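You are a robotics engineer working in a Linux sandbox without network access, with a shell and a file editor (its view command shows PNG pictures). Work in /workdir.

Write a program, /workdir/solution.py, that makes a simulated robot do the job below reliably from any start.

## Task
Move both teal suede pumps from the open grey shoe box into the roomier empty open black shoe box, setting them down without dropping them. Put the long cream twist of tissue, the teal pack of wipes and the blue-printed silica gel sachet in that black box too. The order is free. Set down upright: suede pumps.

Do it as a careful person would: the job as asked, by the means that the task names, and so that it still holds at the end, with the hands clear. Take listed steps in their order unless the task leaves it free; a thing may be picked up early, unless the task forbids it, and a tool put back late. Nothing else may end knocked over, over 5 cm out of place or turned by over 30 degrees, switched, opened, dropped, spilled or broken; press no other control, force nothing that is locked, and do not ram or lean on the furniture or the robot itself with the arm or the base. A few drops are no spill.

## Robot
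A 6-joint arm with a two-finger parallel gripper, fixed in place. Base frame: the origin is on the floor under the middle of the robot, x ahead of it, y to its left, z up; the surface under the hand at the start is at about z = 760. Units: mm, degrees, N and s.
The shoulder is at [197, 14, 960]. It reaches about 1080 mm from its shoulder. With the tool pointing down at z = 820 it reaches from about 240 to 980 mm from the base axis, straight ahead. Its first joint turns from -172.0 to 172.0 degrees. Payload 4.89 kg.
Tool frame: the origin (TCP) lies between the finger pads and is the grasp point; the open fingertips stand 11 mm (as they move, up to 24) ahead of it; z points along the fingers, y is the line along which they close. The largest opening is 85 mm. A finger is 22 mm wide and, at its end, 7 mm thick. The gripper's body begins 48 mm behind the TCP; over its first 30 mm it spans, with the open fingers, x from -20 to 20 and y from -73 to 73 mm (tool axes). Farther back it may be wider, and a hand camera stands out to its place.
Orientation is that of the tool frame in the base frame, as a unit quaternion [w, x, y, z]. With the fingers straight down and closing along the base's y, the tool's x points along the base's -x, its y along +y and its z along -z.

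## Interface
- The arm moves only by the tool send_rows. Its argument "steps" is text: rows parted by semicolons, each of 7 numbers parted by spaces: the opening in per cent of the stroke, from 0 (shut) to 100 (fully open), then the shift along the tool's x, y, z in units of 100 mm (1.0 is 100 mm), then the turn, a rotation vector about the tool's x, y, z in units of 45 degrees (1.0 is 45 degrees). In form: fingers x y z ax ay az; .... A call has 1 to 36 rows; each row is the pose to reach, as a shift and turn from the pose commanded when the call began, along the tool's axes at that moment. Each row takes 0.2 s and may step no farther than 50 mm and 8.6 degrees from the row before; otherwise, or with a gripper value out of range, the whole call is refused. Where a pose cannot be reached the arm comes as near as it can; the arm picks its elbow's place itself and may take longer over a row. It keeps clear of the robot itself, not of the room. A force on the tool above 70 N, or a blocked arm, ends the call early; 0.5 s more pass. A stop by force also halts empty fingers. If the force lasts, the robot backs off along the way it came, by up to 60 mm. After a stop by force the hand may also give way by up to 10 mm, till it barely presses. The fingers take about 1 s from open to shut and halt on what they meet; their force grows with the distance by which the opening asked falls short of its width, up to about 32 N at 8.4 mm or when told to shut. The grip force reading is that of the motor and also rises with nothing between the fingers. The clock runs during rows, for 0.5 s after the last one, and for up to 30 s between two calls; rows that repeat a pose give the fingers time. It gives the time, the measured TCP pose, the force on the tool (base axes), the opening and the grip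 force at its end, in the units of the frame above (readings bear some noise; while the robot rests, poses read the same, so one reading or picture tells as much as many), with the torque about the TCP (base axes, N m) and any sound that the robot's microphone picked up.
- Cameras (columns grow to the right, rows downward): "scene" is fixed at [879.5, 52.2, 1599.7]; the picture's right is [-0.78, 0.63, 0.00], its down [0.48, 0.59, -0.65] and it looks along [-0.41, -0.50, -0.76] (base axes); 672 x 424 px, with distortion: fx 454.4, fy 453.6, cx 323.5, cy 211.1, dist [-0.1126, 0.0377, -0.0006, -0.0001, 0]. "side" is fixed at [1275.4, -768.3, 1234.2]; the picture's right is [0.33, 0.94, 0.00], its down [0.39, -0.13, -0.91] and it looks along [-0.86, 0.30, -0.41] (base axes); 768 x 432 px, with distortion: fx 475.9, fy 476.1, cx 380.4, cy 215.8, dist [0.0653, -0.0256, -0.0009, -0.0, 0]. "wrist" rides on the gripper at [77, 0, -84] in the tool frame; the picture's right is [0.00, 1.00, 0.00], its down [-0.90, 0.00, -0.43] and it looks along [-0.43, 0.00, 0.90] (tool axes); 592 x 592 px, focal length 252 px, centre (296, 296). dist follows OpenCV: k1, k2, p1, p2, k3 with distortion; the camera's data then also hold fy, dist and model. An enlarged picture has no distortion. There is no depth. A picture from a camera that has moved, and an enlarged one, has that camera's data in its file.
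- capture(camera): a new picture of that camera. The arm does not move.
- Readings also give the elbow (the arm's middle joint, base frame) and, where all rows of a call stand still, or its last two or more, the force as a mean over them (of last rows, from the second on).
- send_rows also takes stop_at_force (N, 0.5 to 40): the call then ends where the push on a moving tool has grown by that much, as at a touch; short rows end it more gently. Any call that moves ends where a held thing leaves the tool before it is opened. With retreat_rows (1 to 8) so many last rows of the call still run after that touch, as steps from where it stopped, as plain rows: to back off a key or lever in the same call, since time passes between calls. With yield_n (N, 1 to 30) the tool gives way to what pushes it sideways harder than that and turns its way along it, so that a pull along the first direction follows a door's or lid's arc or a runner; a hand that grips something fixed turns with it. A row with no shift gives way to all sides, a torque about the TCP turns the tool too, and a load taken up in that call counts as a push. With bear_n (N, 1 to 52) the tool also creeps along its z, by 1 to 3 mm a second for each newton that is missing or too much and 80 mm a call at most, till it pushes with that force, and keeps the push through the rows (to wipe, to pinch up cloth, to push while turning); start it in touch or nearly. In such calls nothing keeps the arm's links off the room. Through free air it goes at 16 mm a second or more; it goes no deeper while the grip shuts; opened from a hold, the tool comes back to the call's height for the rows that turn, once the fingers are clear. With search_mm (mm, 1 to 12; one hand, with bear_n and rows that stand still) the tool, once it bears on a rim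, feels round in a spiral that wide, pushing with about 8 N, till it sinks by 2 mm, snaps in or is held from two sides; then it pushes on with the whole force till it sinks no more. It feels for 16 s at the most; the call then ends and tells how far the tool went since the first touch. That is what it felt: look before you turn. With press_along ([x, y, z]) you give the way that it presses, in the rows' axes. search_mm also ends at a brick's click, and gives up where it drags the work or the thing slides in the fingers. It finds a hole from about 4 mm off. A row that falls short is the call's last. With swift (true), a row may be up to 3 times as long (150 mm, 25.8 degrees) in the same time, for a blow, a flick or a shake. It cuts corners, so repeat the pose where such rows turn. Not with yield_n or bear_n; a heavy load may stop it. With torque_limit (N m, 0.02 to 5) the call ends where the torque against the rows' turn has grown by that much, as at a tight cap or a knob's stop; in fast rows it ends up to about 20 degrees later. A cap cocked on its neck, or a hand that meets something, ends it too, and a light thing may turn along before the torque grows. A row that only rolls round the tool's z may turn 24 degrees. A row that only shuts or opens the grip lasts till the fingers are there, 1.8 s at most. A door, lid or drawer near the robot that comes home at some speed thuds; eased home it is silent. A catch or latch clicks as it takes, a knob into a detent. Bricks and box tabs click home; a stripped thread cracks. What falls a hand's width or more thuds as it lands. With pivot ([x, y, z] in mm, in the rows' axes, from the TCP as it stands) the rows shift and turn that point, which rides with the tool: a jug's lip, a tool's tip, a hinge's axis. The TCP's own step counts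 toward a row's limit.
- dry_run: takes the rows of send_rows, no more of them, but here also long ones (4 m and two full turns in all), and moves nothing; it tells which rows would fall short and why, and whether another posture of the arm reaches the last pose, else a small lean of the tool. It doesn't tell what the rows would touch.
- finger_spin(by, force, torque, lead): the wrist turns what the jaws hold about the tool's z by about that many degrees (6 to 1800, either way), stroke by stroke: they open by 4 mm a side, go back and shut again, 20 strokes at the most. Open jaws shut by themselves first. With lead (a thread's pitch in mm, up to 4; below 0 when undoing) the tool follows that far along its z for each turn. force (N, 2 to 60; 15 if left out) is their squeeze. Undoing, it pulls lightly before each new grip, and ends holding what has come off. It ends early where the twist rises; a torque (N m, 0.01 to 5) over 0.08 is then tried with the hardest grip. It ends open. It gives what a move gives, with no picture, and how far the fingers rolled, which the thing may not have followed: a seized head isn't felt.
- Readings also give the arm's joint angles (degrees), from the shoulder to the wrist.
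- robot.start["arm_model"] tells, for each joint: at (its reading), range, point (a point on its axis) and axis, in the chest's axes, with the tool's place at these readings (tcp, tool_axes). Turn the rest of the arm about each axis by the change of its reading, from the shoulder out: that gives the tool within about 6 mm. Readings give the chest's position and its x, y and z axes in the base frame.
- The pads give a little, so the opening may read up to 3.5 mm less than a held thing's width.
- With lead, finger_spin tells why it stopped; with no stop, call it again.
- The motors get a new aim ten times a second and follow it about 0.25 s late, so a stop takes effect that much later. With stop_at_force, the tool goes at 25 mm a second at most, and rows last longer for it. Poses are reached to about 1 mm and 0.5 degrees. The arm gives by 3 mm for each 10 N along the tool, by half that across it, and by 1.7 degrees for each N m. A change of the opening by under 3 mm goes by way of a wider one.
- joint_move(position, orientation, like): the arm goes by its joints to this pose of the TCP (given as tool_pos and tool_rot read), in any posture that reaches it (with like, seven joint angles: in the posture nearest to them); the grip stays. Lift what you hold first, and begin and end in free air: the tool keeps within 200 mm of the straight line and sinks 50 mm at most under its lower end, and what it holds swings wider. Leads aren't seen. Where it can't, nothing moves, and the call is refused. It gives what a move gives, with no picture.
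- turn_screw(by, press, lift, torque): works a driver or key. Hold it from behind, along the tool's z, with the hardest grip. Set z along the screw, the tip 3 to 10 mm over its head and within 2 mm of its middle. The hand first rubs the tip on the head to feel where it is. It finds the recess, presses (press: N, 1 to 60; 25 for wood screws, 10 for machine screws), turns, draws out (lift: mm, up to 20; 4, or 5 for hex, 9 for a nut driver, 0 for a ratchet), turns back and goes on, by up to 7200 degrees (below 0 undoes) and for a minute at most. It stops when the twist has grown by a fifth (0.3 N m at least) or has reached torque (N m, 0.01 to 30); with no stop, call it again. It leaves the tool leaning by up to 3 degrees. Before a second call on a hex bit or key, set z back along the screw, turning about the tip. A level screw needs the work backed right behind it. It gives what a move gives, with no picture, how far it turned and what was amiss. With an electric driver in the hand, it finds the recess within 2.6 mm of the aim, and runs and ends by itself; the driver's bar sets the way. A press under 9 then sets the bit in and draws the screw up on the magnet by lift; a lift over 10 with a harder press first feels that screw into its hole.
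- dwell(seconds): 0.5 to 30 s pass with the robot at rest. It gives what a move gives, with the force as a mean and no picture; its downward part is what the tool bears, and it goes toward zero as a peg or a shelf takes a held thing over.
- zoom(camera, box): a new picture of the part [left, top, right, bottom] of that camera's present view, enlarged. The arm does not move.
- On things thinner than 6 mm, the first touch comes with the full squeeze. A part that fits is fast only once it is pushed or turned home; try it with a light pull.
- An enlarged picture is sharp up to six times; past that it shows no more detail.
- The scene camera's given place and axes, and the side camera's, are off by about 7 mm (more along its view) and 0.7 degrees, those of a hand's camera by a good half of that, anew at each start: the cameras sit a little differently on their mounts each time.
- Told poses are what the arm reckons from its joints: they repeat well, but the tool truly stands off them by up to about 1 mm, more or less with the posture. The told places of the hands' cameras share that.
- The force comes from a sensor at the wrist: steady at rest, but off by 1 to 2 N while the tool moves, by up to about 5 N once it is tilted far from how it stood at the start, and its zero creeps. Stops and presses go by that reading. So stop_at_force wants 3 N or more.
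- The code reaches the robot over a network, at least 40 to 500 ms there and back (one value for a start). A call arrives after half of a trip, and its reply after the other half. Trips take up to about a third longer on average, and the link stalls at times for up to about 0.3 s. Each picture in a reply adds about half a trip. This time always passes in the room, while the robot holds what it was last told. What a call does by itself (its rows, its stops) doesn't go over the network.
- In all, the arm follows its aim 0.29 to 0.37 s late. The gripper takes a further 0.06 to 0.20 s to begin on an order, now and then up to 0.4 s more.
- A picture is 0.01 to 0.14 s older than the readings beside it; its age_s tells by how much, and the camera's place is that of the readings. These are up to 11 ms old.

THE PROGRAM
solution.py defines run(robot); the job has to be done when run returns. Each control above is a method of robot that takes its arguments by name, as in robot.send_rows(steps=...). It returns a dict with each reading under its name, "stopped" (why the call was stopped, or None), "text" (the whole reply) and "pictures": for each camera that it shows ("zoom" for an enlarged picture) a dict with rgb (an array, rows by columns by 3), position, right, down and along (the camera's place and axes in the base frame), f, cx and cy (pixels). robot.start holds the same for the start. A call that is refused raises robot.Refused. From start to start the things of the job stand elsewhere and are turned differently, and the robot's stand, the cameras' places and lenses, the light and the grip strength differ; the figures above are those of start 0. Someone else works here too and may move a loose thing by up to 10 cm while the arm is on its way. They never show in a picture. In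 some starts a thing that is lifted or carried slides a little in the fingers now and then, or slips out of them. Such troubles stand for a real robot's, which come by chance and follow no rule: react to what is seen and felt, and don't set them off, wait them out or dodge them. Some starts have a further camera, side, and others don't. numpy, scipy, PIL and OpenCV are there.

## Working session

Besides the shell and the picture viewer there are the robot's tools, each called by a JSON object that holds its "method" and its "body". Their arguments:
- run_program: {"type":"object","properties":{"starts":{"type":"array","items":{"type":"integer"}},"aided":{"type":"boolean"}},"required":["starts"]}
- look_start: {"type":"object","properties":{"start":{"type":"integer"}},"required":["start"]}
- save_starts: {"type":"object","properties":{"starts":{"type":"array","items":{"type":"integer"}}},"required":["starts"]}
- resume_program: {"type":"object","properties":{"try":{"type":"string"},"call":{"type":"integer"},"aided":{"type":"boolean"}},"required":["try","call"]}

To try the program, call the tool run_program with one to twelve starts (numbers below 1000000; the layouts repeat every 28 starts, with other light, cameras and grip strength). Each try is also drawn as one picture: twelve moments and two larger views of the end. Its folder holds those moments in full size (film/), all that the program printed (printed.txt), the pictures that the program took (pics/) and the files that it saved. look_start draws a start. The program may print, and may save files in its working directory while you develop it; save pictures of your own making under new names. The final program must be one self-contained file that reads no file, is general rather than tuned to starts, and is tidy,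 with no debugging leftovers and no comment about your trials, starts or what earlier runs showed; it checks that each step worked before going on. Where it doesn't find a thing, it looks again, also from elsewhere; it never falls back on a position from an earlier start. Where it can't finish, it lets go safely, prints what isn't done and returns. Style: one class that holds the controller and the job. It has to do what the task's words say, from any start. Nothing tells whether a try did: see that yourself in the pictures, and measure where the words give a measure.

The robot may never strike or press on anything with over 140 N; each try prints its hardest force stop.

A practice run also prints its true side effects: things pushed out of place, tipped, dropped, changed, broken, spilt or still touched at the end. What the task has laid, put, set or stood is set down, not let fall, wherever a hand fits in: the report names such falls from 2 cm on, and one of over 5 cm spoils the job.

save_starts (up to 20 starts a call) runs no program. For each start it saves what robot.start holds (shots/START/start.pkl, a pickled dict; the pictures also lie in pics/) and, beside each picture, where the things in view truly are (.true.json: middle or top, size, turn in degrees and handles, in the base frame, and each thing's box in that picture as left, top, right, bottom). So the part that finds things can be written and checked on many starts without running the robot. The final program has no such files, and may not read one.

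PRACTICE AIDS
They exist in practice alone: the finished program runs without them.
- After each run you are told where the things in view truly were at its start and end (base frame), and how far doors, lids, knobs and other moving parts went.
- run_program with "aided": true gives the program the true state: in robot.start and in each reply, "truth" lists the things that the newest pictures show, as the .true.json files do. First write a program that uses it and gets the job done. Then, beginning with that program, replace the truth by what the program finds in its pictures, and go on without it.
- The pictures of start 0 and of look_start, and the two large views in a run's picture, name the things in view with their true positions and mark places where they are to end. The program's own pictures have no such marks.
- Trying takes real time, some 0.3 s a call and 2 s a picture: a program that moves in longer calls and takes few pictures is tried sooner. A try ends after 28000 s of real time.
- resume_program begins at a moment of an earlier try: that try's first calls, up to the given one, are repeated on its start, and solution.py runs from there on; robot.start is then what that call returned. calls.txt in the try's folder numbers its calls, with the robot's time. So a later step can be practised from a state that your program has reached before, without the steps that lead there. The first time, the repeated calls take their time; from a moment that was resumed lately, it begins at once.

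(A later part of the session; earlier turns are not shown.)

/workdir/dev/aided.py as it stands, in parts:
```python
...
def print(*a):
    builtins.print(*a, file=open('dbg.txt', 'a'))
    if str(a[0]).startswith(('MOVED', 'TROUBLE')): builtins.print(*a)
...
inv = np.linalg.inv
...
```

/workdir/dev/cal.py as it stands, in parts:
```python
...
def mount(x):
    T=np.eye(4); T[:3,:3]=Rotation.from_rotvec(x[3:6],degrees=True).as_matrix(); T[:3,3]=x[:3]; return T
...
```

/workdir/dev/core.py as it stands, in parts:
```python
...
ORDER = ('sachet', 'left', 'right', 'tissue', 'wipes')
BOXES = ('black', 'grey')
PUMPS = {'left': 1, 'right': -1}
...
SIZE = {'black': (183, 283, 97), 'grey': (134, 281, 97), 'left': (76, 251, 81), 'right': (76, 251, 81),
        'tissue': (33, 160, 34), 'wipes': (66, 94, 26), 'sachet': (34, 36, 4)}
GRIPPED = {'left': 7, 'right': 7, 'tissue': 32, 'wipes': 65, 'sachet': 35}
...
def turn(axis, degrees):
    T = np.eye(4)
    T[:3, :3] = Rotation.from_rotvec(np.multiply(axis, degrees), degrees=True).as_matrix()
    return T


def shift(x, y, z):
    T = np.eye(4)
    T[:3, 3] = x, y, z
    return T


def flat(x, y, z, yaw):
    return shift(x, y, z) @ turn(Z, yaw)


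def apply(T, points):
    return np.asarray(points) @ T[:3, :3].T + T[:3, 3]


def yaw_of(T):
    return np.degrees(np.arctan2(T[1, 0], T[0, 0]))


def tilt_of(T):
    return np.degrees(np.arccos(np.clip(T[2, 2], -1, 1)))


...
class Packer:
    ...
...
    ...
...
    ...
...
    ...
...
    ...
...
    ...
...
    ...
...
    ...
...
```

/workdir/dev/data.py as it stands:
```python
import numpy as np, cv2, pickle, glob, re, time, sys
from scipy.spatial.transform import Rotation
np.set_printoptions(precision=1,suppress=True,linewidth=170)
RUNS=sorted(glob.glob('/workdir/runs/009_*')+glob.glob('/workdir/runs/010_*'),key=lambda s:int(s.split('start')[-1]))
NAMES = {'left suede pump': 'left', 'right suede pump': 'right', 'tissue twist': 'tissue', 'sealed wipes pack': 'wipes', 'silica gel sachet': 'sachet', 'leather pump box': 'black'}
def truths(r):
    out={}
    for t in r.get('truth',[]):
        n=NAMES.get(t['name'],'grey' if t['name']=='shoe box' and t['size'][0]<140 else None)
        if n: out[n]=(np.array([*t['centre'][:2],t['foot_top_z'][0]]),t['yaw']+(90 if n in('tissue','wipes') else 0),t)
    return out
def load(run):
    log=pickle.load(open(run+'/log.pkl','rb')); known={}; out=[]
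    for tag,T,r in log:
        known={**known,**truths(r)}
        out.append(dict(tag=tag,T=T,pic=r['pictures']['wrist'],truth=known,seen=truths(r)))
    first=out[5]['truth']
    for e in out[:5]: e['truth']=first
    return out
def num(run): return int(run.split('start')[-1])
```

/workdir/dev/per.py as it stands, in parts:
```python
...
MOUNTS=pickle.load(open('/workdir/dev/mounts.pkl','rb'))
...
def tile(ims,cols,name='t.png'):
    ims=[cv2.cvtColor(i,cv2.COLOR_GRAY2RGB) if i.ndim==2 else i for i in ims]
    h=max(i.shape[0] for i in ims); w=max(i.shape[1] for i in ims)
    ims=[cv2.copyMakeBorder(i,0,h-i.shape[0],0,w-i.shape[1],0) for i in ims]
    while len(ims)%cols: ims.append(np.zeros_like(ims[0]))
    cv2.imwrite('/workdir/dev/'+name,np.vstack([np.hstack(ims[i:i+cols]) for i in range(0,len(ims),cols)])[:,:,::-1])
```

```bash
        hands = [shift(*top) @ turn(np.cross(Z, way) / 55, lean) @ turn(Z, yaw) @ DOWN @ shift(0, 0, -self.tip(0))
                 for lean in (0, 10, 20, 30) for yaw in range(0, 360, 15)]
        rate = lambda T: min(self.rate(shift(*way * s) @ T, 0, top[2], blocks) for s in (0, 1)) - tilt_of(T @ DOWN) / 10
        hand = max(hands, key=rate)
        if rate(hand) < -2:
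            raise Trouble('there is no room for the hand round it')
        self.travel(self.hover(hand, top[2]))
        self.grip(0)
        self.line(shift(0, 0, 14) @ hand, 5, stop_at_force=5)
        if not self.line(shift(0, 0, -12) @ hand, 1.5, stop_at_force=4) or self.pose()[2, 3] > hand[2, 3] + 8:
            raise Trouble('the fingertips did not land on it')
        self.line(shift(*way) @ self.pose(), 5, stop_at_force=20)
        self.at[name] = shift(*way) @ self.at[name]
        self.rise()

    # ---------------------------------------------------------------- planning

    def grasps(self, name):
        """Ways to hold a thing: a pump by one wall of its heel counter, the others across their width."""
        if name in PUMPS:
            for wall, lean, flip in itertools.product((-1, 1), (0, 10, 15, 20, 25, 30, -10), (90, 270)):
                tip = shift(25.5 * wall, -86 - lean / 6, 44 + 11 * np.sin(np.radians(abs(lean))))
                pose = tip @ turn(X, -lean) @ turn(Z, flip) @ DOWN @ shift(0, 0, -self.tip(GRIPPED[name]))
                yield SimpleNamespace(pose=pose, opening=26, cost=abs(lean) / 5)
            return
        thin = name == 'sachet'
        for yaw, lean, play in itertools.product(range(90, 450, 90 if thin else 180),
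                                                 (0,) if thin else (0, 10, -10), (20, 13)):
            tip = shift(0, 0, (0.5 if thin else 6) + 11 * np.sin(np.radians(abs(lean))))
            pose = tip @ turn(Z, yaw) @ turn(Y, lean) @ DOWN @ shift(0, 0, -self.tip(GRIPPED[name]))
            yield SimpleNamespace(pose=pose, opening=min(OPEN, GRIPPED[name] + play),
                                  cost=abs(lean) / 5 + (20 - play) / 3)

    def goals(self, name):
        """Places in the black box. Once the left pump is in, the box's y points toward that pump's toe."""
        box = self.at['black'] @ shift(0, 0, FLOOR - BENCH)
        frames = [box] if 'left' in self.packed else [box, box @ turn(Z, 180)]
        for B in frames:
            if name == 'left':
                yield B @ shift(32.5, 0, 0)
            elif name == 'right':
                yield B @ flat(-43.5, 0, 0, 180)
            elif name == 'sachet':
                yield from (B @ flat(x, y, 0, a) for x, y in ((33, -45), (-43, 45)) for a in range(0, 360, 90))
            elif name == 'wipes':
                yield from (B @ flat(-25, 0, 30 * ('right' in self.packed), a) for a in (90, 270))
            elif 'left' in self.packed:
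                seat = self.at['left'] @ shift(0, -38, 30)
                yield from (seat @ turn(Y, -roll) @ turn(X, -15) @ turn(Z, a) for roll in (0, 8) for a in (0, 180))
            else:
                yield from (B @ flat(25, 0, 0, a) for a in (0, 180))

    def choose_goal(self, name, hold):
        blocks = self.obstacles(skip=[name] if name in PUMPS else ORDER)
        return max(((self.rate(goal @ inv(hold), GRIPPED[name] + 10, goal[2, 3], blocks), goal)
                    for goal in self.goals(name)), key=lambda entry: entry[0])

    def choose_grasp(self, name):
        """The grasp with the most room both where the thing is taken and where it is put."""
        T, blocks, options = self.at[name], self.obstacles(skip=[name]), []
        for grasp in self.grasps(name):
            taking = self.rate(T @ grasp.pose, grasp.opening, T[2, 3], blocks)
            if taking > (0 if name in PUMPS else 2):
                putting = self.choose_goal(name, inv(grasp.pose))[0]
                options.append((min(taking, putting) + 0.3 * max(taking, putting) - grasp.cost, putting, grasp))
        if not options:
            return None
        _, putting, grasp = max(options, key=lambda entry: entry[0])
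        if putting < -3:
            raise Trouble('the hand cannot reach its place in the box')
        return grasp

    def hover(self, T, bottom):
        """The pose straight over T that brings a thing's underside well above the rims, as far as reach allows."""
        poses = [shift(0, 0, RIM + margin - bottom) @ T for margin in (45, 37, 29, 22)]
        return next((P for P in poses if self.reachable(P, 20)), poses[-1])

    def rate(self, T, opening, bottom, blocks):
        """Room (mm) on the way down to T, less a little for awkward postures."""
        top = self.hover(T, bottom)
        if not (self.reachable(T) and self.reachable(top)):
            return -1000
        room = min(self.clearance(shift(0, 0, h) @ T, opening, blocks) for h in np.linspace(0, top[2, 3] - T[2, 3], 7))
        return min(12, room) - max(0, 20 - self.arm(top).spare) / 4 - max(0, abs(self.arm(T).roll) - 90) / 40

    @staticmethod
    def tip(opening):
        """How far the fingertips stand ahead of the TCP."""
        return np.sqrt(57.5 ** 2 - (opening / 2 - 5.5) ** 2) - 33

    def hand(self, opening):
        """Spheres (x, y, z, radius) that cover the hand, in the tool frame; the fingers come first."""
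        tip, half = self.tip(opening), opening / 2
        link = np.linspace((half + 25.5, tip - 47), (57.5 + opening / 14, -64 - opening / 3.6), 5)
        spheres = []
        for side, edge in itertools.product((-1, 1), repeat=2):
            spheres += [(7.5 * edge, side * (half + 3.5), tip - 3.5, 3.5)]
            spheres += [(4 * edge, side * (half + 7), tip - back, 7) for back in (14, 26, 38)]
            spheres += [(9 * edge, side * y, z, 6.5) for y, z in link]
        spheres += [(-42, y, z, 14) for y in (-6, 6) for z in (-93, -110)]
        spheres += [(81, -10, -100, 18), (81, 10, -100, 18), (55, 0, -112, 10), (0, 0, -66, 21)]
        spheres += [(0, -24, -112, 16), (0, 24, -112, 16), (-24, 0, -112, 14), (24, 0, -112, 14)]
        spheres += [(0, 0, z, 41) for z in (-140, -175, -210, -245, -270)]
        return np.array(spheres, float)

    def load(self):
        """Spheres that cover what is held, in the tool frame."""
        if not self.held:
            return np.zeros((0, 4))
        a, b, c = np.array(SIZE[self.held]) / 2
        r = min(a, c, 20)
        centres = [(x * (1 - 0.8 * (self.held in PUMPS and y > 90)), y, r)
                   for x in (r - a, a - r) for y in np.linspace(r - b, b - r, 9)]
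        return np.c_[apply(self.hold, centres), np.full(len(centres), r)]

    def arm(self, T):
        """The arm's posture for a tool pose: reach to spare, the last joint's angle, and spheres over its links."""
        L = self.links
        centre = T[:3, 3] - L.tool * T[:3, 2] - L.pivot
        swing = np.arctan2(centre[1], centre[0]) - np.arcsin(min(1, L.side / np.hypot(*centre[:2])))
        out, side = np.array([np.cos(swing), np.sin(swing), 0]), np.array([-np.sin(swing), np.cos(swing), 0])
        link = np.cross(T[:3, 2], side)
        link /= norm(link)
        wrist = centre - L.wrist * link
        span = np.hypot(wrist @ out, wrist[2])
        bend = np.arccos(np.clip((span ** 2 + L.upper ** 2 - L.fore ** 2) / (2 * span * L.upper), -1, 1))
        rise = np.arctan2(wrist[2], wrist @ out) + bend
        end, elbow = wrist - L.wrist_side * side, L.upper * (np.cos(rise) * out + np.sin(rise) * Z)
        points = np.array([wrist, wrist + 25 * side, wrist - 60 * side, end - 18 * side, *np.linspace(end, elbow, 6)])
        return SimpleNamespace(spare=min(L.upper + L.fore - span, wrist @ out - 130),
                               roll=np.degrees(np.arctan2(link @ T[:3, 1], -link @ T[:3, 0])),
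                               spheres=np.c_[points + L.pivot, np.full(len(points), 44)])

    def reachable(self, T, margin=6):
        posture = self.arm(T)
        return posture.spare > margin and abs(posture.roll) < 168

    def obstacles(self, skip=()):
        """Blocks (pose, half sizes) to keep off: box walls, loose things, and all that lies outside the bay."""
        blocks, corners = [], []
        for name, T in self.at.items():
            a, b, c = np.array(SIZE[name]) / 2
            if name in BOXES:
                corners += [apply(T, (x, y, 0)) for x in (-a, a) for y in (-b, b)]
                blocks += [(T @ shift(s * (a - 2), 0, c), (2, b, c)) for s in (-1, 1)]
                blocks += [(T @ shift(0, s * (b - 2), c), (a, 2, c)) for s in (-1, 1)]
            elif name in PUMPS and name not in skip:
                blocks += [(T @ shift(0, -92, c), (28, 32, c)), (T @ shift(0, 30, 14), (30, 92, 14))]
            elif name not in skip and name != 'sachet':
                blocks.append((T @ shift(0, 0, c), (a, b, c)))
        if self.bay and corners:
            frame, corners = self.bay.frame, apply(inv(self.bay.frame), corners)
            low, high = min(self.bay.low, corners[:, 0].min()), max(self.bay.high, corners[:, 0].max())
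            blocks.append((frame @ shift(0, corners[:, 1].max() + 500, 0), (1000, 500, CLUTTER - BENCH)))
            blocks += [(frame @ shift(u, 500 - 15, 0), (500, 500, STACKS - BENCH)) for u in (low - 500, high + 500)]
        return blocks

    @staticmethod
    def gap(spheres, blocks):
        """Each sphere's distance from the nearest block."""
        if not blocks:
            return np.full(len(spheres), 1000.0)
        poses, halves = np.array([b[0] for b in blocks]), np.array([b[1] for b in blocks])
        q = abs((spheres[:, :3] - poses[:, None, :3, 3]) @ poses[:, :3, :3]) - halves[:, None]
        return (norm(np.maximum(q, 0), axis=2) + np.minimum(q.max(2), 0)).min(0) - spheres[:, 3]

    def clearance(self, T, opening, blocks, load=np.zeros((0, 4))):
        """Least room round the hand. The wrist rides high, so its nearness to the stacks only counts a little."""
        spheres = np.vstack([self.hand(opening), load])
        spheres[:, :3] = apply(T, spheres[:, :3])
        wrist = self.gap(self.arm(T).spheres, blocks).min()
        return min(self.gap(spheres, blocks).min(), max(wrist, 9 + wrist / 20))

    # ---------------------------------------------------------------- moving

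    def pose(self, reading=None):
        reading = reading or self.reading
        T = shift(*reading['tool_pos'])
        T[:3, :3] = Rotation.from_quat(np.roll(reading['tool_rot'], -1)).as_matrix()
        return T

    def send(self, poses, **options):
        """Run through the poses. Returns whether the arm was stopped; raises if the held thing is gone."""
        for first in range(0, len(poses), 36):
            steps = [inv(self.pose()) @ T for T in poses[first:first + 36]]
            rows = [(100 * self.opening / OPEN, *D[:3, 3] / 100,
                     *Rotation.from_matrix(D[:3, :3]).as_rotvec(degrees=True) / 45) for D in steps]
            text = ';'.join(' '.join(f'{value:.4f}' for value in row) for row in rows)
            self.reading = self.robot.send_rows(steps=text, **options)
            if self.held and self.reading['stopped'] and not options:
                self.reading = {**self.robot.dwell(seconds=1), 'stopped': self.reading['stopped']}
            if self.held and not self.grips(self.held):
                name, self.held = self.held, None
                T = self.pose() @ self.hold
                self.at[name] = flat(*T[:2, 3], FLOOR, yaw_of(T))
                raise Trouble('it slipped out of the fingers')
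            if self.reading['stopped']:
                return True
        return False

    def grips(self, name):
        return abs(self.reading['grip_width'] - GRIPPED[name]) < (4 if name in PUMPS else 9)

    def grip(self, opening):
        self.opening = opening
        self.send([self.pose()])

    def line(self, T, pace, **options):
        """Go straight to T by at most `pace` mm a row. Returns whether the arm was stopped."""
        start = self.pose()
        D = inv(start) @ T
        spin = Rotation.from_matrix(D[:3, :3]).as_rotvec(degrees=True)
        count = int(np.ceil(max(norm(D[:3, 3]) / pace, norm(spin) / 6, 1)))
        return self.send([start @ shift(*D[:3, 3] * s) @ turn(spin, s) for s in np.arange(1, count + 1) / count],
                         **options)

    def rise(self):
        here = self.pose()
        spheres = np.vstack([self.hand(self.reading['grip_width']), self.load()])
        top = self.hover(here, (apply(here, spheres[:, :3])[:, 2] - spheres[:, 3]).min())
        if top[2, 3] > here[2, 3] + 3 and self.line(top, 12):
            raise Trouble('the hand caught on something while rising')

    def to_polar(self, T):
        """A tool pose as reach, bearing, height, yaw and lean (two parts), which blend without winding the wrist."""
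        axis = np.cross(-Z, T[:3, 2])
        lean = axis / max(norm(axis), 1e-9) * tilt_of(T @ DOWN)
        d = T[:3, 3] - self.links.pivot
        bearing = np.degrees(np.arctan2(d[1], d[0]))
        yaw = (yaw_of(turn(-lean, 1) @ T @ DOWN) - bearing + 190) % 360 + bearing - 190
        return np.array([np.hypot(*d[:2]), bearing, T[2, 3], yaw, *apply(turn(Z, -yaw), lean)[:2]])

    def from_polar(self, v):
        x, y, _ = self.links.pivot + apply(turn(Z, v[1]), v[0] * X)
        return flat(x, y, v[2], v[3]) @ turn([v[4], v[5], 0], 1) @ DOWN

    def route(self, stations):
        pace, spin = (28, 6) if self.held else (45, 8)
        path = []
        for a, b in zip(stations, stations[1:]):
            d = b - a
            length = norm([d[0], max(a[0], b[0]) * np.radians(d[1]), d[2]])
            rows = max(length / pace, (abs(d[3]) + np.hypot(d[4], d[5]) * (1 + abs(d[3]) / 180)) / spin)
            if rows > 0.02:
                speed = np.r_[0.5, np.ones(int(np.ceil(rows))), 0.5]
                path += [self.from_polar(a + d * s) for s in np.cumsum(speed) / speed.sum()]
        return path

    def travel(self, T):
        """Go to T directly if that is clear, else by way of the free air nearer to the robot and higher up."""
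        here, blocks, load = self.pose(), self.obstacles(skip=[self.held]), self.load()
        a, b = self.to_polar(here), self.to_polar(T)
        room = lambda P: self.clearance(P, max(self.opening, self.reading['grip_width']), blocks, load)
        best = None
        for height, reach in [(0, 2000)] + list(itertools.product((0, 1000, 1060, 1160), (800, 700, 600, 500))):
            via = [np.r_[min(v[0], reach), v[1], max(v[2], height), v[3:]] for v in (a, b)]
            path = self.route([a, *via, b])
            if not path:
                return
            if not all(self.reachable(P, 2) for P in path):
                continue
            rooms = np.array([room(P) for P in path])
            steps = np.arange(len(path))
            wanted = np.minimum(25, np.minimum(room(here) + steps, rooms[-1] + steps[::-1]) - 2)
            if best is None or (rooms - wanted).min() > best[0]:
                best = (rooms - wanted).min(), rooms.min(), path
            if best[0] >= 0:
                break
        if best is None or best[1] < min(0, room(here) - 2):
            raise Trouble('there is no free way for the arm')
        if self.send(best[2]) or norm(self.pose()[:3, 3] - T[:3, 3]) > 8:
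            raise Trouble('the arm did not get where it was sent')

    # ---------------------------------------------------------------- looking

    def tour(self, stations):
        views = []
        for reach, bearing, height, yaw, pitch in stations:
            self.travel(self.from_polar([reach, bearing, height, yaw, 0, -pitch]))
            views.append(self.look())
        return views

    def look_at(self, name, aside=0):
        """Look down on a box or thing with its length across the picture; `aside` shifts the camera along it."""
        T, blocks, now = self.at[name], self.obstacles(skip=[self.held]), self.to_polar(self.pose())
        point = apply(T, aside * Y)
        bearing = self.to_polar(shift(*point) @ DOWN)[1] - 8
        if not self.held:
            self.opening = OPEN
        options = []
        for yaw, lean, distance in itertools.product(range(0, 360, 30), range(0, 45, 5), (320, 380)):
            P = (flat(*point[:2], 810, bearing) @ turn(Y, -lean) @ turn(Z, yaw_of(T) + yaw - bearing) @ DOWN
                 @ shift(-77, 0, 84 - distance))
            if self.reachable(P, 12):
                skew = abs(np.sin(np.radians(yaw))) * (SIZE[name][1] > 200)
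                options.append((abs(self.to_polar(P)[3] - now[3]) / 25 + lean / 2 + 12 * skew + distance / 20, P))
        for _, P in sorted(options, key=lambda entry: entry[0]):
            if self.clearance(P, self.opening, blocks, self.load()) > 20:
                self.travel(P)
                return self.look()
        raise Trouble('there is no place to look from')

    def find(self, name):
        """Look for a box or thing where it was, then from either side of there, then all over the bench."""
        if name in PUMPS and name not in self.at:
            self.find('grey')
            self.at[name] = self.at['grey']
        for stations in (*TOURS[::-1], None):
            views = []
            for aside in (0, 70, -70) if name in self.at else ():
                box = next((box for box in BOXES if self.within(box, self.at[name])), None)
                views.append(self.look_at(box or name, aside))
                if box and box != name:
                    self.spot(box, views[-1:], near=self.at[box])
                if box == 'black' and name != box and self.confirm(name, views):
                    return
                if self.spot(name, views, near=self.at[name]):
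                    return
            self.at.pop(name, None)
            if stations:
                views = self.tour(stations)
                for other in dict.fromkeys((*BOXES, name)):
                    self.spot(other, views)
        raise Trouble('it was not found')

    def look(self):
        return self.view(self.robot.capture(camera='wrist')['pictures']['wrist'], self.reading)

    def view(self, picture, reading):
        """A picture with its camera, its colour maps, and masks of what the hand and its load leave in sight."""
        U, _, V = np.linalg.svd(np.array([picture['right'], picture['down'], picture['along']]).T)
        told = shift(*picture['position'])
        told[:3, :3] = U @ V
        f, cx, cy = picture['f'], picture['cx'], picture['cy']
        view = SimpleNamespace(rgb=picture['rgb'], pose=told @ self.mount, K=np.array([[f, 0, cx], [0, f, cy], [0, 0, 1]]))
        colour = cv2.GaussianBlur(view.rgb.astype(np.float32), (0, 0), 0.8) + 8
        red, green, _ = (colour / np.maximum(200, np.percentile(colour, 99.8, axis=(0, 1)))).T.swapaxes(1, 2)
        tint = np.log(colour[..., 1:].mean(2) / colour[..., 0])
        tint -= np.median(tint[abs(tint) < 0.2 + abs(tint).min()])
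        light = ramp(green, 0.5, 0.75) * ramp(tint, -0.2, -0.12)
        view.maps = {'edge': np.log(colour + 12), 'light': light, 'teal': ramp(tint, 0.08, 0.48) * (1 - light),
                     'blue': ramp(green, 0.45, 0.6) * ramp(tint, 0.03, 0.15) * ramp(red, 0.99, 0.94),
                     'pink': ramp(tint, -0.16, -0.24) * ramp(green, 0.25, 0.35)}
        mask = np.ones(tint.shape, np.uint8)
        mask[int(cy + 0.5 * f):] = 0
        masks = []
        for spheres in (self.hand(reading['grip_width'])[:36], self.load()):
            for centre, radius in zip(apply(inv(view.pose) @ self.pose(reading), spheres[:, :3]), spheres[:, 3]):
                if centre[2] > 15:
                    u, v, _ = view.K @ centre / centre[2]
                    cv2.circle(mask, (int(u), int(v)), int((radius + 5) * f / centre[2]), 0, -1)
            masks.append(mask.copy())
        view.past_fingers, view.clear = masks
        return view

    def calibrate(self, views):
        """Correct the camera's mount so that rays to the same spots meet, and meet on the bench where it is bare."""
        features = []
        for view in views:
            grey = cv2.createCLAHE(3, (4, 4)).apply(cv2.cvtColor(view.rgb, cv2.COLOR_RGB2GRAY))
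            sift = cv2.SIFT_create(contrastThreshold=0.015, enable_precise_upscale=True)
            points, marks = sift.detectAndCompute(grey, cv2.erode(view.clear, np.ones((15, 15))))
            rays = np.array([(*p.pt, 1) for p in points]) @ inv(view.K).T
            features.append((rays / norm(rays, axis=1, keepdims=True), marks))
        pairs = np.array([(i, j, *features[i][0][best.queryIdx], *features[j][0][best.trainIdx])
                          for i, j in itertools.combinations(range(len(views)), 2)
                          for best, second in cv2.BFMatcher().knnMatch(features[i][1], features[j][1], k=2)
                          if best.distance < 0.8 * second.distance])
        told = np.array([view.pose for view in views])

        def meet(x):
            A, B = (told @ shift(*x[:3]) @ turn(x[3:], 1))[pairs[:, :2].astype(int).T]
            a, b = (np.einsum('nij,nj->ni', C[:, :3, :3], rays) for C, rays in ((A, pairs[:, 2:5]), (B, pairs[:, 5:])))
            normal, base = np.cross(a, b), B[:, :3, 3] - A[:, :3, 3]
            sine = norm(normal, axis=1) + 1e-9
            along_a, along_b = ((np.cross(base, ray) * normal).sum(1) / sine ** 2 for ray in (b, a))
            miss = (normal * base).sum(1) / sine / (np.hypot(along_a, along_b) + 1e-9) * views[0].K[0, 0]
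            return miss, A[:, 2, 3] + a[:, 2] * along_a - BENCH, sine

        def residuals(x):
            miss, height, sine = meet(x)
            return np.r_[miss, 0.4 * (height * sine)[on_bench], x / (20, 20, 25, 2, 2, 2)]

        x = np.zeros(6)
        miss, height, sine = meet(x)
        pairs = pairs[(abs(miss) < 12) & (abs(height - 90) < 150) & (sine > 0.1)]
        on_bench = np.zeros(len(pairs), bool)
        for scale in (3, 1, 0.4, 0.4):
            x = least_squares(residuals, x, loss='cauchy', f_scale=scale).x
            miss, height, _ = meet(x)
            on_bench = (abs(miss) < 1) & (abs(height) < 8)
        if on_bench.sum() < 40:
            raise Trouble('the wrist camera could not be calibrated')
        self.mount = shift(*x[:3]) @ turn(x[3:], 1)
        for view in views:
            view.pose = view.pose @ self.mount

    def chart(self, views):
        """The bay: bare pink bench that begins at the mat's far edge (y = 0) and runs between the stacks (x)."""
        frame, half = self.whole_bench()
        bare = np.max([self.lay(view, view.maps['pink'] * view.clear, frame, half, 3) for view in views], axis=0)
        rows, columns = np.nonzero(cv2.morphologyEx(np.uint8(bare > 0.6), cv2.MORPH_OPEN, np.ones((6, 6))))
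        if len(rows) < 2000:
            return None
        points = apply(frame, np.c_[columns * 3 - half, rows * 3 - half, 0 * rows])
        options = []
        for yaw in np.arange(-180, 0, 0.5):
            u, v, _ = apply(turn(Z, -yaw), points).T
            edge = np.percentile(v, 0.3)
            if edge > 400:
                u = u[v < edge + 150]
                options.append(((v < edge + 9).sum(), SimpleNamespace(
                    frame=turn(Z, yaw) @ shift(0, edge, BENCH), low=u.min() + 5, high=u.max() - 5)))
        return max(options, key=lambda entry: entry[0])[1] if options else None

    def whole_bench(self):
        return shift(*self.from_polar([660, -41, BENCH, 0, 0, 0])[:3, 3]), 570

    # ---------------------------------------------------------------- recognising

    def spot(self, name, views, near=None):
        """Search near a place, or all over the bench, for a box or a thing; note it and say whether it was found."""
        frame, half = self.whole_bench() if near is None else (shift(*near[:2, 3], BENCH), 150 + SIZE[name][1] / 2)
        found = []
        for T in self.scan(name, views, frame @ shift(0, 0, (FLOOR - BENCH) * (name in PUMPS)), half):
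            score, T = self.fit_pump(name, views, T) if name in PUMPS else self.fit(name, views, T, strict=True)
            if score > (0.65 if name in PUMPS else 0.5 if name in BOXES else 0.45):
                if name in PUMPS or name in BOXES or self.in_the_open(T):
                    found.append((score, T))
        if found:
            self.note(name, max(found, key=lambda entry: entry[0])[1])
        return bool(found)

    def confirm(self, name, views, slack=20):
        """Whether a box or thing is seen within `slack` mm of where it is believed to be."""
        T = self.at[name]
        score, seen = self.fit_pump(name, views, T) if name in PUMPS else self.fit(name, views, T, strict=False)
        ends = np.outer((-1, 1), Y) * SIZE[name][1] / 3
        if score < (0.55 if name in PUMPS else 0.35 if name in BOXES else 0.22):
            return False
        if norm(apply(seen, ends) - apply(T, ends), axis=1).max() > slack:
            return False
        if name in PUMPS:
            self.at[name] = seen
        return True

    def note(self, name, T):
        """Take a new pose; a box keeps its sense of direction and takes along what is in it."""
        if name in BOXES and name in self.at:
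            old = self.at[name]
            T = T if T[:3, 1] @ old[:3, 1] > 0 else T @ turn(Z, 180)
            for thing in ORDER:
                if thing in self.at and thing != self.held and self.within(name, self.at[thing]):
                    self.at[thing] = T @ inv(old) @ self.at[thing]
        self.at[name] = T

    def in_the_open(self, T):
        return self.gap(np.array([[*T[:2, 3], BENCH + 50, 0]]), self.obstacles(skip=ORDER))[0] > 0 and not any(
            self.within(box, T) for box in BOXES)

    @staticmethod
    def lay(view, image, frame, half, step):
        """The image as it falls on a square of the frame's xy plane: rows along y, columns along x."""
        count = int(2 * half / step) + 1
        H = view.K @ (inv(view.pose) @ frame)[:3] @ [[step, 0, -half], [0, step, -half], [0, 0, 0], [0, 0, 1]]
        laid = cv2.warpPerspective(image, H, (count, count), flags=cv2.INTER_LINEAR | cv2.WARP_INVERSE_MAP)
        laid[np.add.outer(H[2, 1] * np.arange(count), H[2, 0] * np.arange(count)) + H[2, 2] < 20] = 0
        return laid

    def fuse(self, views, kind, frame, half, step):
        """Mean of one kind of map over the views, from -1 to 1. Edges are complex: twice their direction."""
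        total = count = 0
        for view in views:
            laid = self.lay(view, view.maps[kind], frame, half, step)
            seen = cv2.erode(self.lay(view, view.clear, frame, half, step), np.ones((3, 3))).astype(np.float32)
            if kind == 'edge':
                slope = (cv2.Sobel(laid, -1, 1, 0) + 1j * cv2.Sobel(laid, -1, 0, 1)) / (8 * step)
                laid = (slope ** 2).sum(2) / ((abs(slope) ** 2).sum(2) + 0.0005)
            else:
                laid = 2 * laid - 1
            total, count = total + laid * seen, count + seen
        return ndimage.gaussian_filter(total / np.maximum(count, 1 + (len(views) > 3)), 1.5 / step + 0.3), count > 0

    @staticmethod
    def pattern(name, boxed=False):
        """What a thing looks like from above: parts of (kind of map, height, points, +1 or -1)."""
        a, b, c = np.array(SIZE[name]) / 2
        if name in PUMPS:
            vamp = np.vstack([VAMP[2:7].mean(1), VAMP[2:7, 1], [(0, 108, 0)]]) * (PUMPS[name], 1, 1)
            insole = np.array([(x, y, 0) for x in (-8, 8) for y in range(-90, 20, 15)])
            return [('teal', 22, vamp, 1), ('teal', 60, COUNTER[2:9].reshape(-1, 3), 1), ('teal', 30, insole, -1)]
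        if name in BOXES:
            run = np.linspace(-0.94, 0.94, 48)
            return ([('edge', 2 * c, np.outer(run, b * Y) + side * (a - 2) * X, 1) for side in (-1, 1)]
                    + [('edge', 2 * c, np.outer(run, a * X) + side * (b - 2) * Y, -1) for side in (-1, 1)])
        kind = 'blue' if boxed and name != 'tissue' else 'light'
        P = np.array([(x, y, 0) for x in np.arange(-48.75, 50, 2.5) for y in np.arange(-98.75, 100, 2.5)])
        x, y, power = P[:, 0], P[:, 1], 12 if name == 'sachet' else 3
        inset = 4 if name == 'sachet' and boxed else 0
        inside = lambda grown: (abs(x) / (a + grown - inset)) ** power + (abs(y) / (b + grown - inset)) ** power < 1
        ring, flank = inside(9) & ~inside(1), abs(x) / a > abs(y) / b
        return ([(kind, c, P[inside(-1) & (x * i > 0) & (y * j > 0)], 1) for i in (-1, 1) for j in (-1, 1)]
                + [(kind, c, P[ring & part], -1) for s in (-1, 1) for part in (flank & (x * s > 0), ~flank & (y * s > 0))])

    def scan(self, name, views, frame, half, step=3, count=4):
        """The few places and turns at which a thing's pattern fits best."""
        parts, size = self.pattern(name), int(2 * half / step) + 1
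        maps = {key: self.fuse(views, key[0], frame @ shift(0, 0, key[1]), half, step)[0] for key in {p[:2] for p in parts}}
        kernels = []
        for _, _, points, sign in parts:
            cells = np.round(points[:, 1::-1] / step).astype(int)
            kernels.append(np.zeros(2 * abs(cells).max(0) + 1, np.float32))
            np.add.at(kernels[-1], tuple((cells + abs(cells).max(0)).T), sign / len(points))
        span = 360 if name in PUMPS else 90 if name == 'sachet' else 180
        peaks = []
        for yaw in np.arange(0, span, 1.5 if name in BOXES else 5 if SIZE[name][1] > 100 else 10):
            M = cv2.getRotationMatrix2D((half / step, half / step), yaw, 1)
            phase = np.exp(-2j * np.radians(yaw)) if name in BOXES else 1
            turned = {key: cv2.warpAffine(np.float32((m * phase).real), M, (size, size)) for key, m in maps.items()}
            scores = np.array([cv2.filter2D(turned[part[:2]], -1, kernel, borderType=cv2.BORDER_CONSTANT)
                               for part, kernel in zip(parts, kernels)])
            scores = scores.mean(0) + scores.min(0)
            for _ in range(count):
                _, score, _, (i, j) = cv2.minMaxLoc(scores)
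                peaks.append((score, frame @ turn(Z, yaw) @ shift(i * step - half, j * step - half, 0)))
                cv2.circle(scores, (i, j), 40 // step, -2, -1)
        best = []
        for _, T in sorted(peaks, key=lambda entry: -entry[0]):
            if all(norm(T[:2, 3] - U[:2, 3]) > 40 or name in PUMPS and T[:3, 1] @ U[:3, 1] < 0 for U in best):
                best.append(T)
            if len(best) == count:
                break
        return best

    @staticmethod
    def climb(score, T, free, about=np.eye(4)):
        """The nearby pose with the best score; `free` picks from shifts along and turns about x, y, z of `about`."""
        def moved(values):
            p = np.zeros(6)
            p[list(free)] = values
            return T @ about @ shift(*p[:3]) @ turn(p[3:] * (1, 2, 1), 0.5) @ inv(about)

        values = np.zeros(len(free))
        for size in (5, 2):
            simplex = values + np.vstack([np.zeros(len(free)), size * np.eye(len(free))])
            values = minimize(lambda v: -score(moved(v)), values, method='Nelder-Mead',
                              options={'initial_simplex': simplex, 'xatol': 0.2, 'fatol': np.inf}).x
        return moved(values)

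    def fit(self, name, views, T, strict):
        """Settle a box's or small thing's pattern near T. A strict score needs every part of it to agree."""
        parts = self.pattern(name, boxed=not strict and self.within('black', T))
        half, step = (SIZE[name][1] / 2 + 55, 2) if name in BOXES else (SIZE[name][1] / 2 + 30, 1)
        frame = T @ shift(0, 0, parts[0][1])
        field, seen = self.fuse(views, parts[0][0], frame, half, step)
        read = lambda image, D, P: ndimage.map_coordinates(image, (apply(D, P)[:, 1::-1].T + half) / step, order=1)
        shown = [(P[read(np.float32(seen), np.eye(4), P) > 0.99], sign, len(P)) for _, _, P, sign in parts]
        shown = [(P, sign) for P, sign, whole in shown if len(P) > 0.2 * whole]
        if len(shown) < (len(parts) - 1 if strict else 2):
            return 0, T

        def values(D):
            phase = np.exp(-2j * np.radians(yaw_of(D))) if name in BOXES else 1
            return [sign * (read(field, D, P) * phase).real for P, sign in shown]

        D = self.climb(lambda D: np.concatenate(values(D)).sum(), np.eye(4), (0, 1, 5))
        means = np.array([v.mean() for v in values(D)])
        if not strict:
            signs = np.array([sign for _, sign in shown])
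            return np.mean([means[signs == sign].mean() for sign in set(signs)]), T @ D
        if name not in BOXES:
            inside = np.vstack([P for _, _, P, sign in parts if sign > 0])
            blue = read(self.fuse(views, 'blue', frame, half, step)[0], D, inside).mean() / 2 + 0.5
            if not {'tissue': blue < 0.3, 'wipes': blue > 0.2, 'sachet': blue > 0.04}[name]:
                return 0, T
        return (means.mean() + means.min()) / 2, T @ D

    def overlap(self, name, views, T):
        """For a pump's vamp and counter drawn at T: the teal area that they cover and their own area (mm2)."""
        areas = np.zeros((2, 2))
        for k, view in itertools.product((0, 1), views):
            points = apply(inv(view.pose) @ T, (VAMP, COUNTER)[k] * (PUMPS[name], 1, 1)) @ view.K.T
            pixels, scale = points[..., :2] / np.maximum(points[..., 2:], 20), view.K[0, 0] / max(60, points[4, 1, 2])
            limit = np.array(view.clear.shape[::-1])
            low = np.clip(pixels.min((0, 1)).astype(int) - 6, 0, limit - 2)
            high = np.clip(pixels.max((0, 1)).astype(int) + 6, low + 2, limit)
            fine = np.round(np.clip((pixels - low) * 2 + 0.5, -4000, 4000) * 16).astype(np.int32)
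            drawn = np.zeros((high - low)[::-1] * 2, np.uint8)
            for a, b in zip(fine, fine[1:]):
                cv2.fillPoly(drawn, [np.array([a[0], a[1], b[1], b[0]])], 255, shift=4)
            cv2.polylines(drawn, [fine[:, 1].copy()], False, 255, max(1, round(7 * scale) - 1), shift=4)
            part = np.s_[low[1]:high[1], low[0]:high[0]]
            mask = view.past_fingers if name == self.held else view.clear
            drawn = cv2.resize(drawn, None, fx=0.5, fy=0.5, interpolation=cv2.INTER_AREA) * mask[part] / (255 * scale ** 2)
            areas[k] += (drawn * view.maps['teal'][part]).sum(), drawn.sum()
        return areas / len(views)

    def fit_pump(self, name, views, T, free=(0, 1, 5), about=shift(0, 0, 35)):
        """Settle a pump near T. The score is the teal share of its worse part, or 0 if the other pump fits better."""
        fits = {}
        for side in [name] if name == self.held else PUMPS:
            gain = lambda U: self.overlap(side, views, U) @ (1, -0.45) @ (1, 1.5)
            pose = self.climb(gain, T, free, about)
            fits[side] = gain(pose), pose
        T = fits[name][1]
        teal, area = self.overlap(name, views, T).T
        if max(fits, key=lambda side: fits[side][0]) != name:
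            return 0, T
        return (teal / np.maximum(area, 200)).min(), T

    def feel_hold(self, view):
        """Follow a pump that has slid or turned between the pads. Returns whether it has."""
        if self.held not in PUMPS:
            return False
        tool = self.pose()
        score, T = self.fit_pump(self.held, [view], tool @ self.hold, (1, 2, 3), inv(self.hold) @ DOWN @ turn(Z, 90))
        ends = np.outer((-100, 120), Y)
        if score < 0.5 or norm(apply(T, ends) - apply(tool @ self.hold, ends), axis=1).max() < 8:
            return False
        self.hold = inv(tool) @ T
        return True


def run(robot):
    Packer(robot).run()
E
python -c "import core" && wc core.py
```

```text
  893  6120 47308 core.py
```

```bash
cd /workdir/dev && sed -i 's/inv(self.hold) @ DOWN @ turn(Z, 90))/inv(self.hold) @ turn(Z, 90))/' core.py && cat > offline.py <<'E'
import sys; from data import *
import core; from core import *
from types import SimpleNamespace
def reading(T,w): return dict(tool_pos=T[:3,3],tool_rot=np.roll(Rotation.from_matrix(T[:3,:3]).as_quat(),1),grip_width=w)
def trueT(t,n):
    p,yaw,tr=t[n]; return flat(*p,yaw)@shift(-5.5*PUMPS.get(n,0),0,0)
def err(T,U,n):
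    m=360 if n in PUMPS else 90 if n=='sachet' else 180
    return np.round([np.linalg.norm(T[:2,3]-U[:2,3]),abs((yaw_of(T)-yaw_of(U)+m/2)%m-m/2)],1)
res={}
def rec(k,*v): res.setdefault(k,[]).append(np.hstack(v).astype(float))
for run in RUNS[int(sys.argv[1])::int(sys.argv[2])]:
    L=load(run); raw=pickle.load(open(run+'/log.pkl','rb')); P=Packer(SimpleNamespace(start=raw[0][2])); t0=time.time()
    V=[P.view(e['pic'],reading(e['T'],85)) for e in L[:6]]; P.calibrate(V); V=V[1:]
    P.bay=P.chart(V); tr=L[5]['truth']; o=tr['left'][0][:2]-(572,-668); F=inv(P.bay.frame)
    A=apply(F,[(320+o[0],-874+o[1],0),(923+o[0],-282+o[1],0)])
    rec('bay',yaw_of(P.bay.frame),A[:,1]-145,P.bay.low-(A[0,0]+95),P.bay.high-(A[1,0]-95))
    for n in (*BOXES,'sachet','tissue','wipes'):
        ok=P.spot(n,V); rec('survey '+n,ok,err(P.at[n],trueT(tr,n),n) if ok else (0,0))
    g=P.view(L[7]['pic'],reading(L[7]['T'],85))
    rec('grey1 grey',P.spot('grey',[g],near=P.at['grey']),err(P.at['grey'],trueT(tr,'grey'),'grey'))
    for n in PUMPS:
        ok=P.spot(n,[g],near=P.at['grey']); rec('grey1 '+n,ok,err(P.at[n],trueT(tr,n),n) if ok else (0,0),P.fit_pump(n,[g],trueT(tr,n))[0])
    k=-1
    for e in L[8:]:
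        k+=e['tag']=='over'; n=ORDER[max(k,0)]; tr=e['truth']
        if e['tag']=='shut':
            hold=inv(e['T'])@trueT(tr,n)
        if e['tag'] in('up','arrived'):
            P.held,P.hold=n,hold; P.reading=reading(e['T'],GRIPPED[n]); v=P.view(e['pic'],P.reading)
            if n in PUMPS:
                sc,T=P.fit_pump(n,[v],e['T']@hold,(1,2,3),inv(hold)@turn(Z,90)); c=apply(T,(5.5*PUMPS[n],0,41))
                rec('hold '+n,sc,c-tr[n][2]['centre'],tilt_of(T)-tr[n][2]['tilt'])
            if e['tag']=='arrived':
                B=trueT(tr,'black'); P.at['black']=B; sc,T=P.fit('black',[v],B,False); hits=0
                for d in ((25,0),(0,25),(-25,0),(0,-25),(60,30),(-40,-70)):
                    P.at['black']=B@shift(*d,0); hits+=P.confirm('black',[v],9)
                P.at['black']=B; rec('arrived '+n,sc,err(T,B,'black'),P.confirm('black',[v],9),hits)
            P.held=None
        if e['tag'] in('black0','black_right','black_tissue','end'):
            v=P.view(e['pic'],reading(e['T'],85)); ok=P.spot('black',[v],near=P.at['black']); rec(e['tag']+' box',ok,err(P.at['black'],trueT(tr,'black'),'black'))
            end=L[-1]['truth']
            for m in ORDER:
                T=trueT(end,m); T[2,3]=end[m][2]['centre'][2]-SIZE[m][2]/2
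                sc,U=P.fit_pump(m,[v],T) if m in PUMPS else P.fit(m,[v],T,False)
                P.at[m]=T; rec(e['tag']+' '+m,sc,err(U,T,m),P.confirm(m,[v]))
    print(num(run),'%.0fs'%(time.time()-t0),end=' ',flush=True)
np.set_printoptions(precision=2); print()
for k,v in res.items(): v=np.array(v); print(k,'min',v.min(0),'max',v.max(0))
E
python offline.py 0 1
```

```text
1 20s 2 23s 3 24s 7 26s 9 26s 12 22s 14 27s 26 24s 100 27s 101 27s 102 28s 103 26s 104 24s 105 25s 106 27s 107 29s 109 26s 111 29s 120 28s 122 27s 
bay min [ -135.5    -47.35   -42.05 -1426.58   857.13] max [-134.5   -41.84  -29.55 -648.76  862.15]
survey black min [1.  0.3 0. ] max [1.  2.4 0.7]
survey grey min [1.  0.6 0.2] max [1.  3.2 0.5]
survey sachet min [0. 0. 0.] max [1.  2.4 2.2]
survey tissue min [1.  0.6 0. ] max [1.  6.5 2.4]
survey wipes min [1.  1.  0.3] max [1.  6.  2.9]
grey1 grey min [1.  0.4 0. ] max [1.  2.5 0.7]
grey1 left min [1.   0.4  0.2  0.77] max [1.   1.7  0.5  0.83]
grey1 right min [1.   0.2  0.   0.72] max [1.   2.3  0.2  0.77]
black0 box min [0.  0.4 0. ] max [ 1.  35.4  0.9]
black0 sachet min [0. 0. 0. 0.] max [ 0.  23.6  2.5  0. ]
black0 left min [0.  5.  0.1 0. ] max [  0.  162.6 131.8   0. ]
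black0 right min [ 0.  36.7  0.5  0. ] max [  0.  740.2 101.4   0. ]
black0 tissue min [0.17 2.5  0.   0.  ] max [ 0.39 61.1  81.3   1.  ]
black0 wipes min [0. 0. 0. 0.] max [ 0.02 40.1   2.6   0.  ]
arrived sachet min [0.69 0.3  0.   1.   0.  ] max [0.82 2.4  1.4  1.   2.  ]
hold left min [ 0.3  -2.55 -0.81 -3.19 -3.68] max [0.64 1.52 2.84 6.76 0.56]
arrived left min [0.57 0.   0.   1.   0.  ] max [0.85 5.5  0.8  1.   4.  ]
black_right box min [0.  0.4 0. ] max [1.  2.7 0.7]
black_right sachet min [-0.   0.3  0.   0. ] max [ 0.88 18.9   2.1   1.  ]
black_right left min [0.77 0.1  0.   1.  ] max [0.83 2.4  0.7  1.  ]
black_right right min [ 0.  17.7  0.3  0. ] max [  0.52 114.5   23.4    0.  ]
black_right tissue min [-0.   3.8  0.3  0. ] max [ 0.49 65.2  27.6   0.  ]
black_right wipes min [-0.  18.9  0.   0. ] max [ 0.16 35.8  63.6   0.  ]
hold right min [  0.    -6.1  -58.43  -2.15  -0.86] max [ 0.71 62.24  0.77 88.07 38.43]
arrived right min [0.78 0.1  0.   1.   0.  ] max [0.9 3.5 0.9 1.  4. ]
black_tissue box min [0. 0. 0.] max [ 1.  21.3  0.8]
black_tissue sachet min [-0.  7.  0.  0.] max [ 0.15 25.4  21.6   0.  ]
black_tissue left min [0.78 0.1  0.   1.  ] max [0.83 2.4  0.7  1.  ]
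black_tissue right min [0.71 0.4  0.   1.  ] max [0.81 2.   0.7  1.  ]
black_tissue tissue min [-0.   2.1  1.4  0. ] max [ 0.46 66.8  20.7   0.  ]
black_tissue wipes min [0.  0.8 1.1 0. ] max [ 0.02 35.2  54.9   0.  ]
arrived tissue min [0.58 0.4  0.   1.   2.  ] max [0.79 3.4  1.8  1.   3.  ]
arrived wipes min [0.69 1.   0.   1.   0.  ] max [0.84 3.8  1.   1.   4.  ]
end box min [0. 0. 0.] max [ 1.  20.5  0.8]
end sachet min [-0.  13.7  0.   0. ] max [ 0.34 30.3  13.9   1.  ]
end left min [0.62 0.3  0.   1.  ] max [0.82 2.5  0.9  1.  ]
end right min [0.66 0.2  0.   1.  ] max [0.78 1.9  0.6  1.  ]
end tissue min [0.65 5.7  1.9  1.  ] max [ 0.87 13.3   4.    1.  ]
end wipes min [0.25 0.7  0.   1.  ] max [0.67 4.9  3.2  1.  ]
```

```bash
cd /workdir/dev && cat > hold0.py <<'E'
from data import *
import core; from core import *
from per import tile, MOUNTS
from cal import mount
def reading(T,w): return dict(tool_pos=T[:3,3],tool_rot=np.roll(Rotation.from_matrix(T[:3,:3]).as_quat(),1),grip_width=w)
ims=[]
for run in RUNS[:3]+RUNS[10:11]:
    L=load(run); raw=pickle.load(open(run+'/log.pkl','rb')); P=Packer(SimpleNamespace(start=raw[0][2])); P.mount=mount(MOUNTS[num(run)][0]); k=-1
    for e in L:
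        k+=e['tag']=='over'; n=ORDER[max(k,0)]
        if n in PUMPS and e['tag'] in('up','arrived'):
            v=P.view(e['pic'],reading(e['T'],7)); im=v.rgb.copy(); im[...,0]=np.maximum(im[...,0],(1-v.clear)*90); im[...,1]=np.maximum(im[...,1],v.maps['teal']*200); ims.append(cv2.resize(im,(400,400)))
tile(ims,4)
E
python hold0.py
```

```text
(no output)
```

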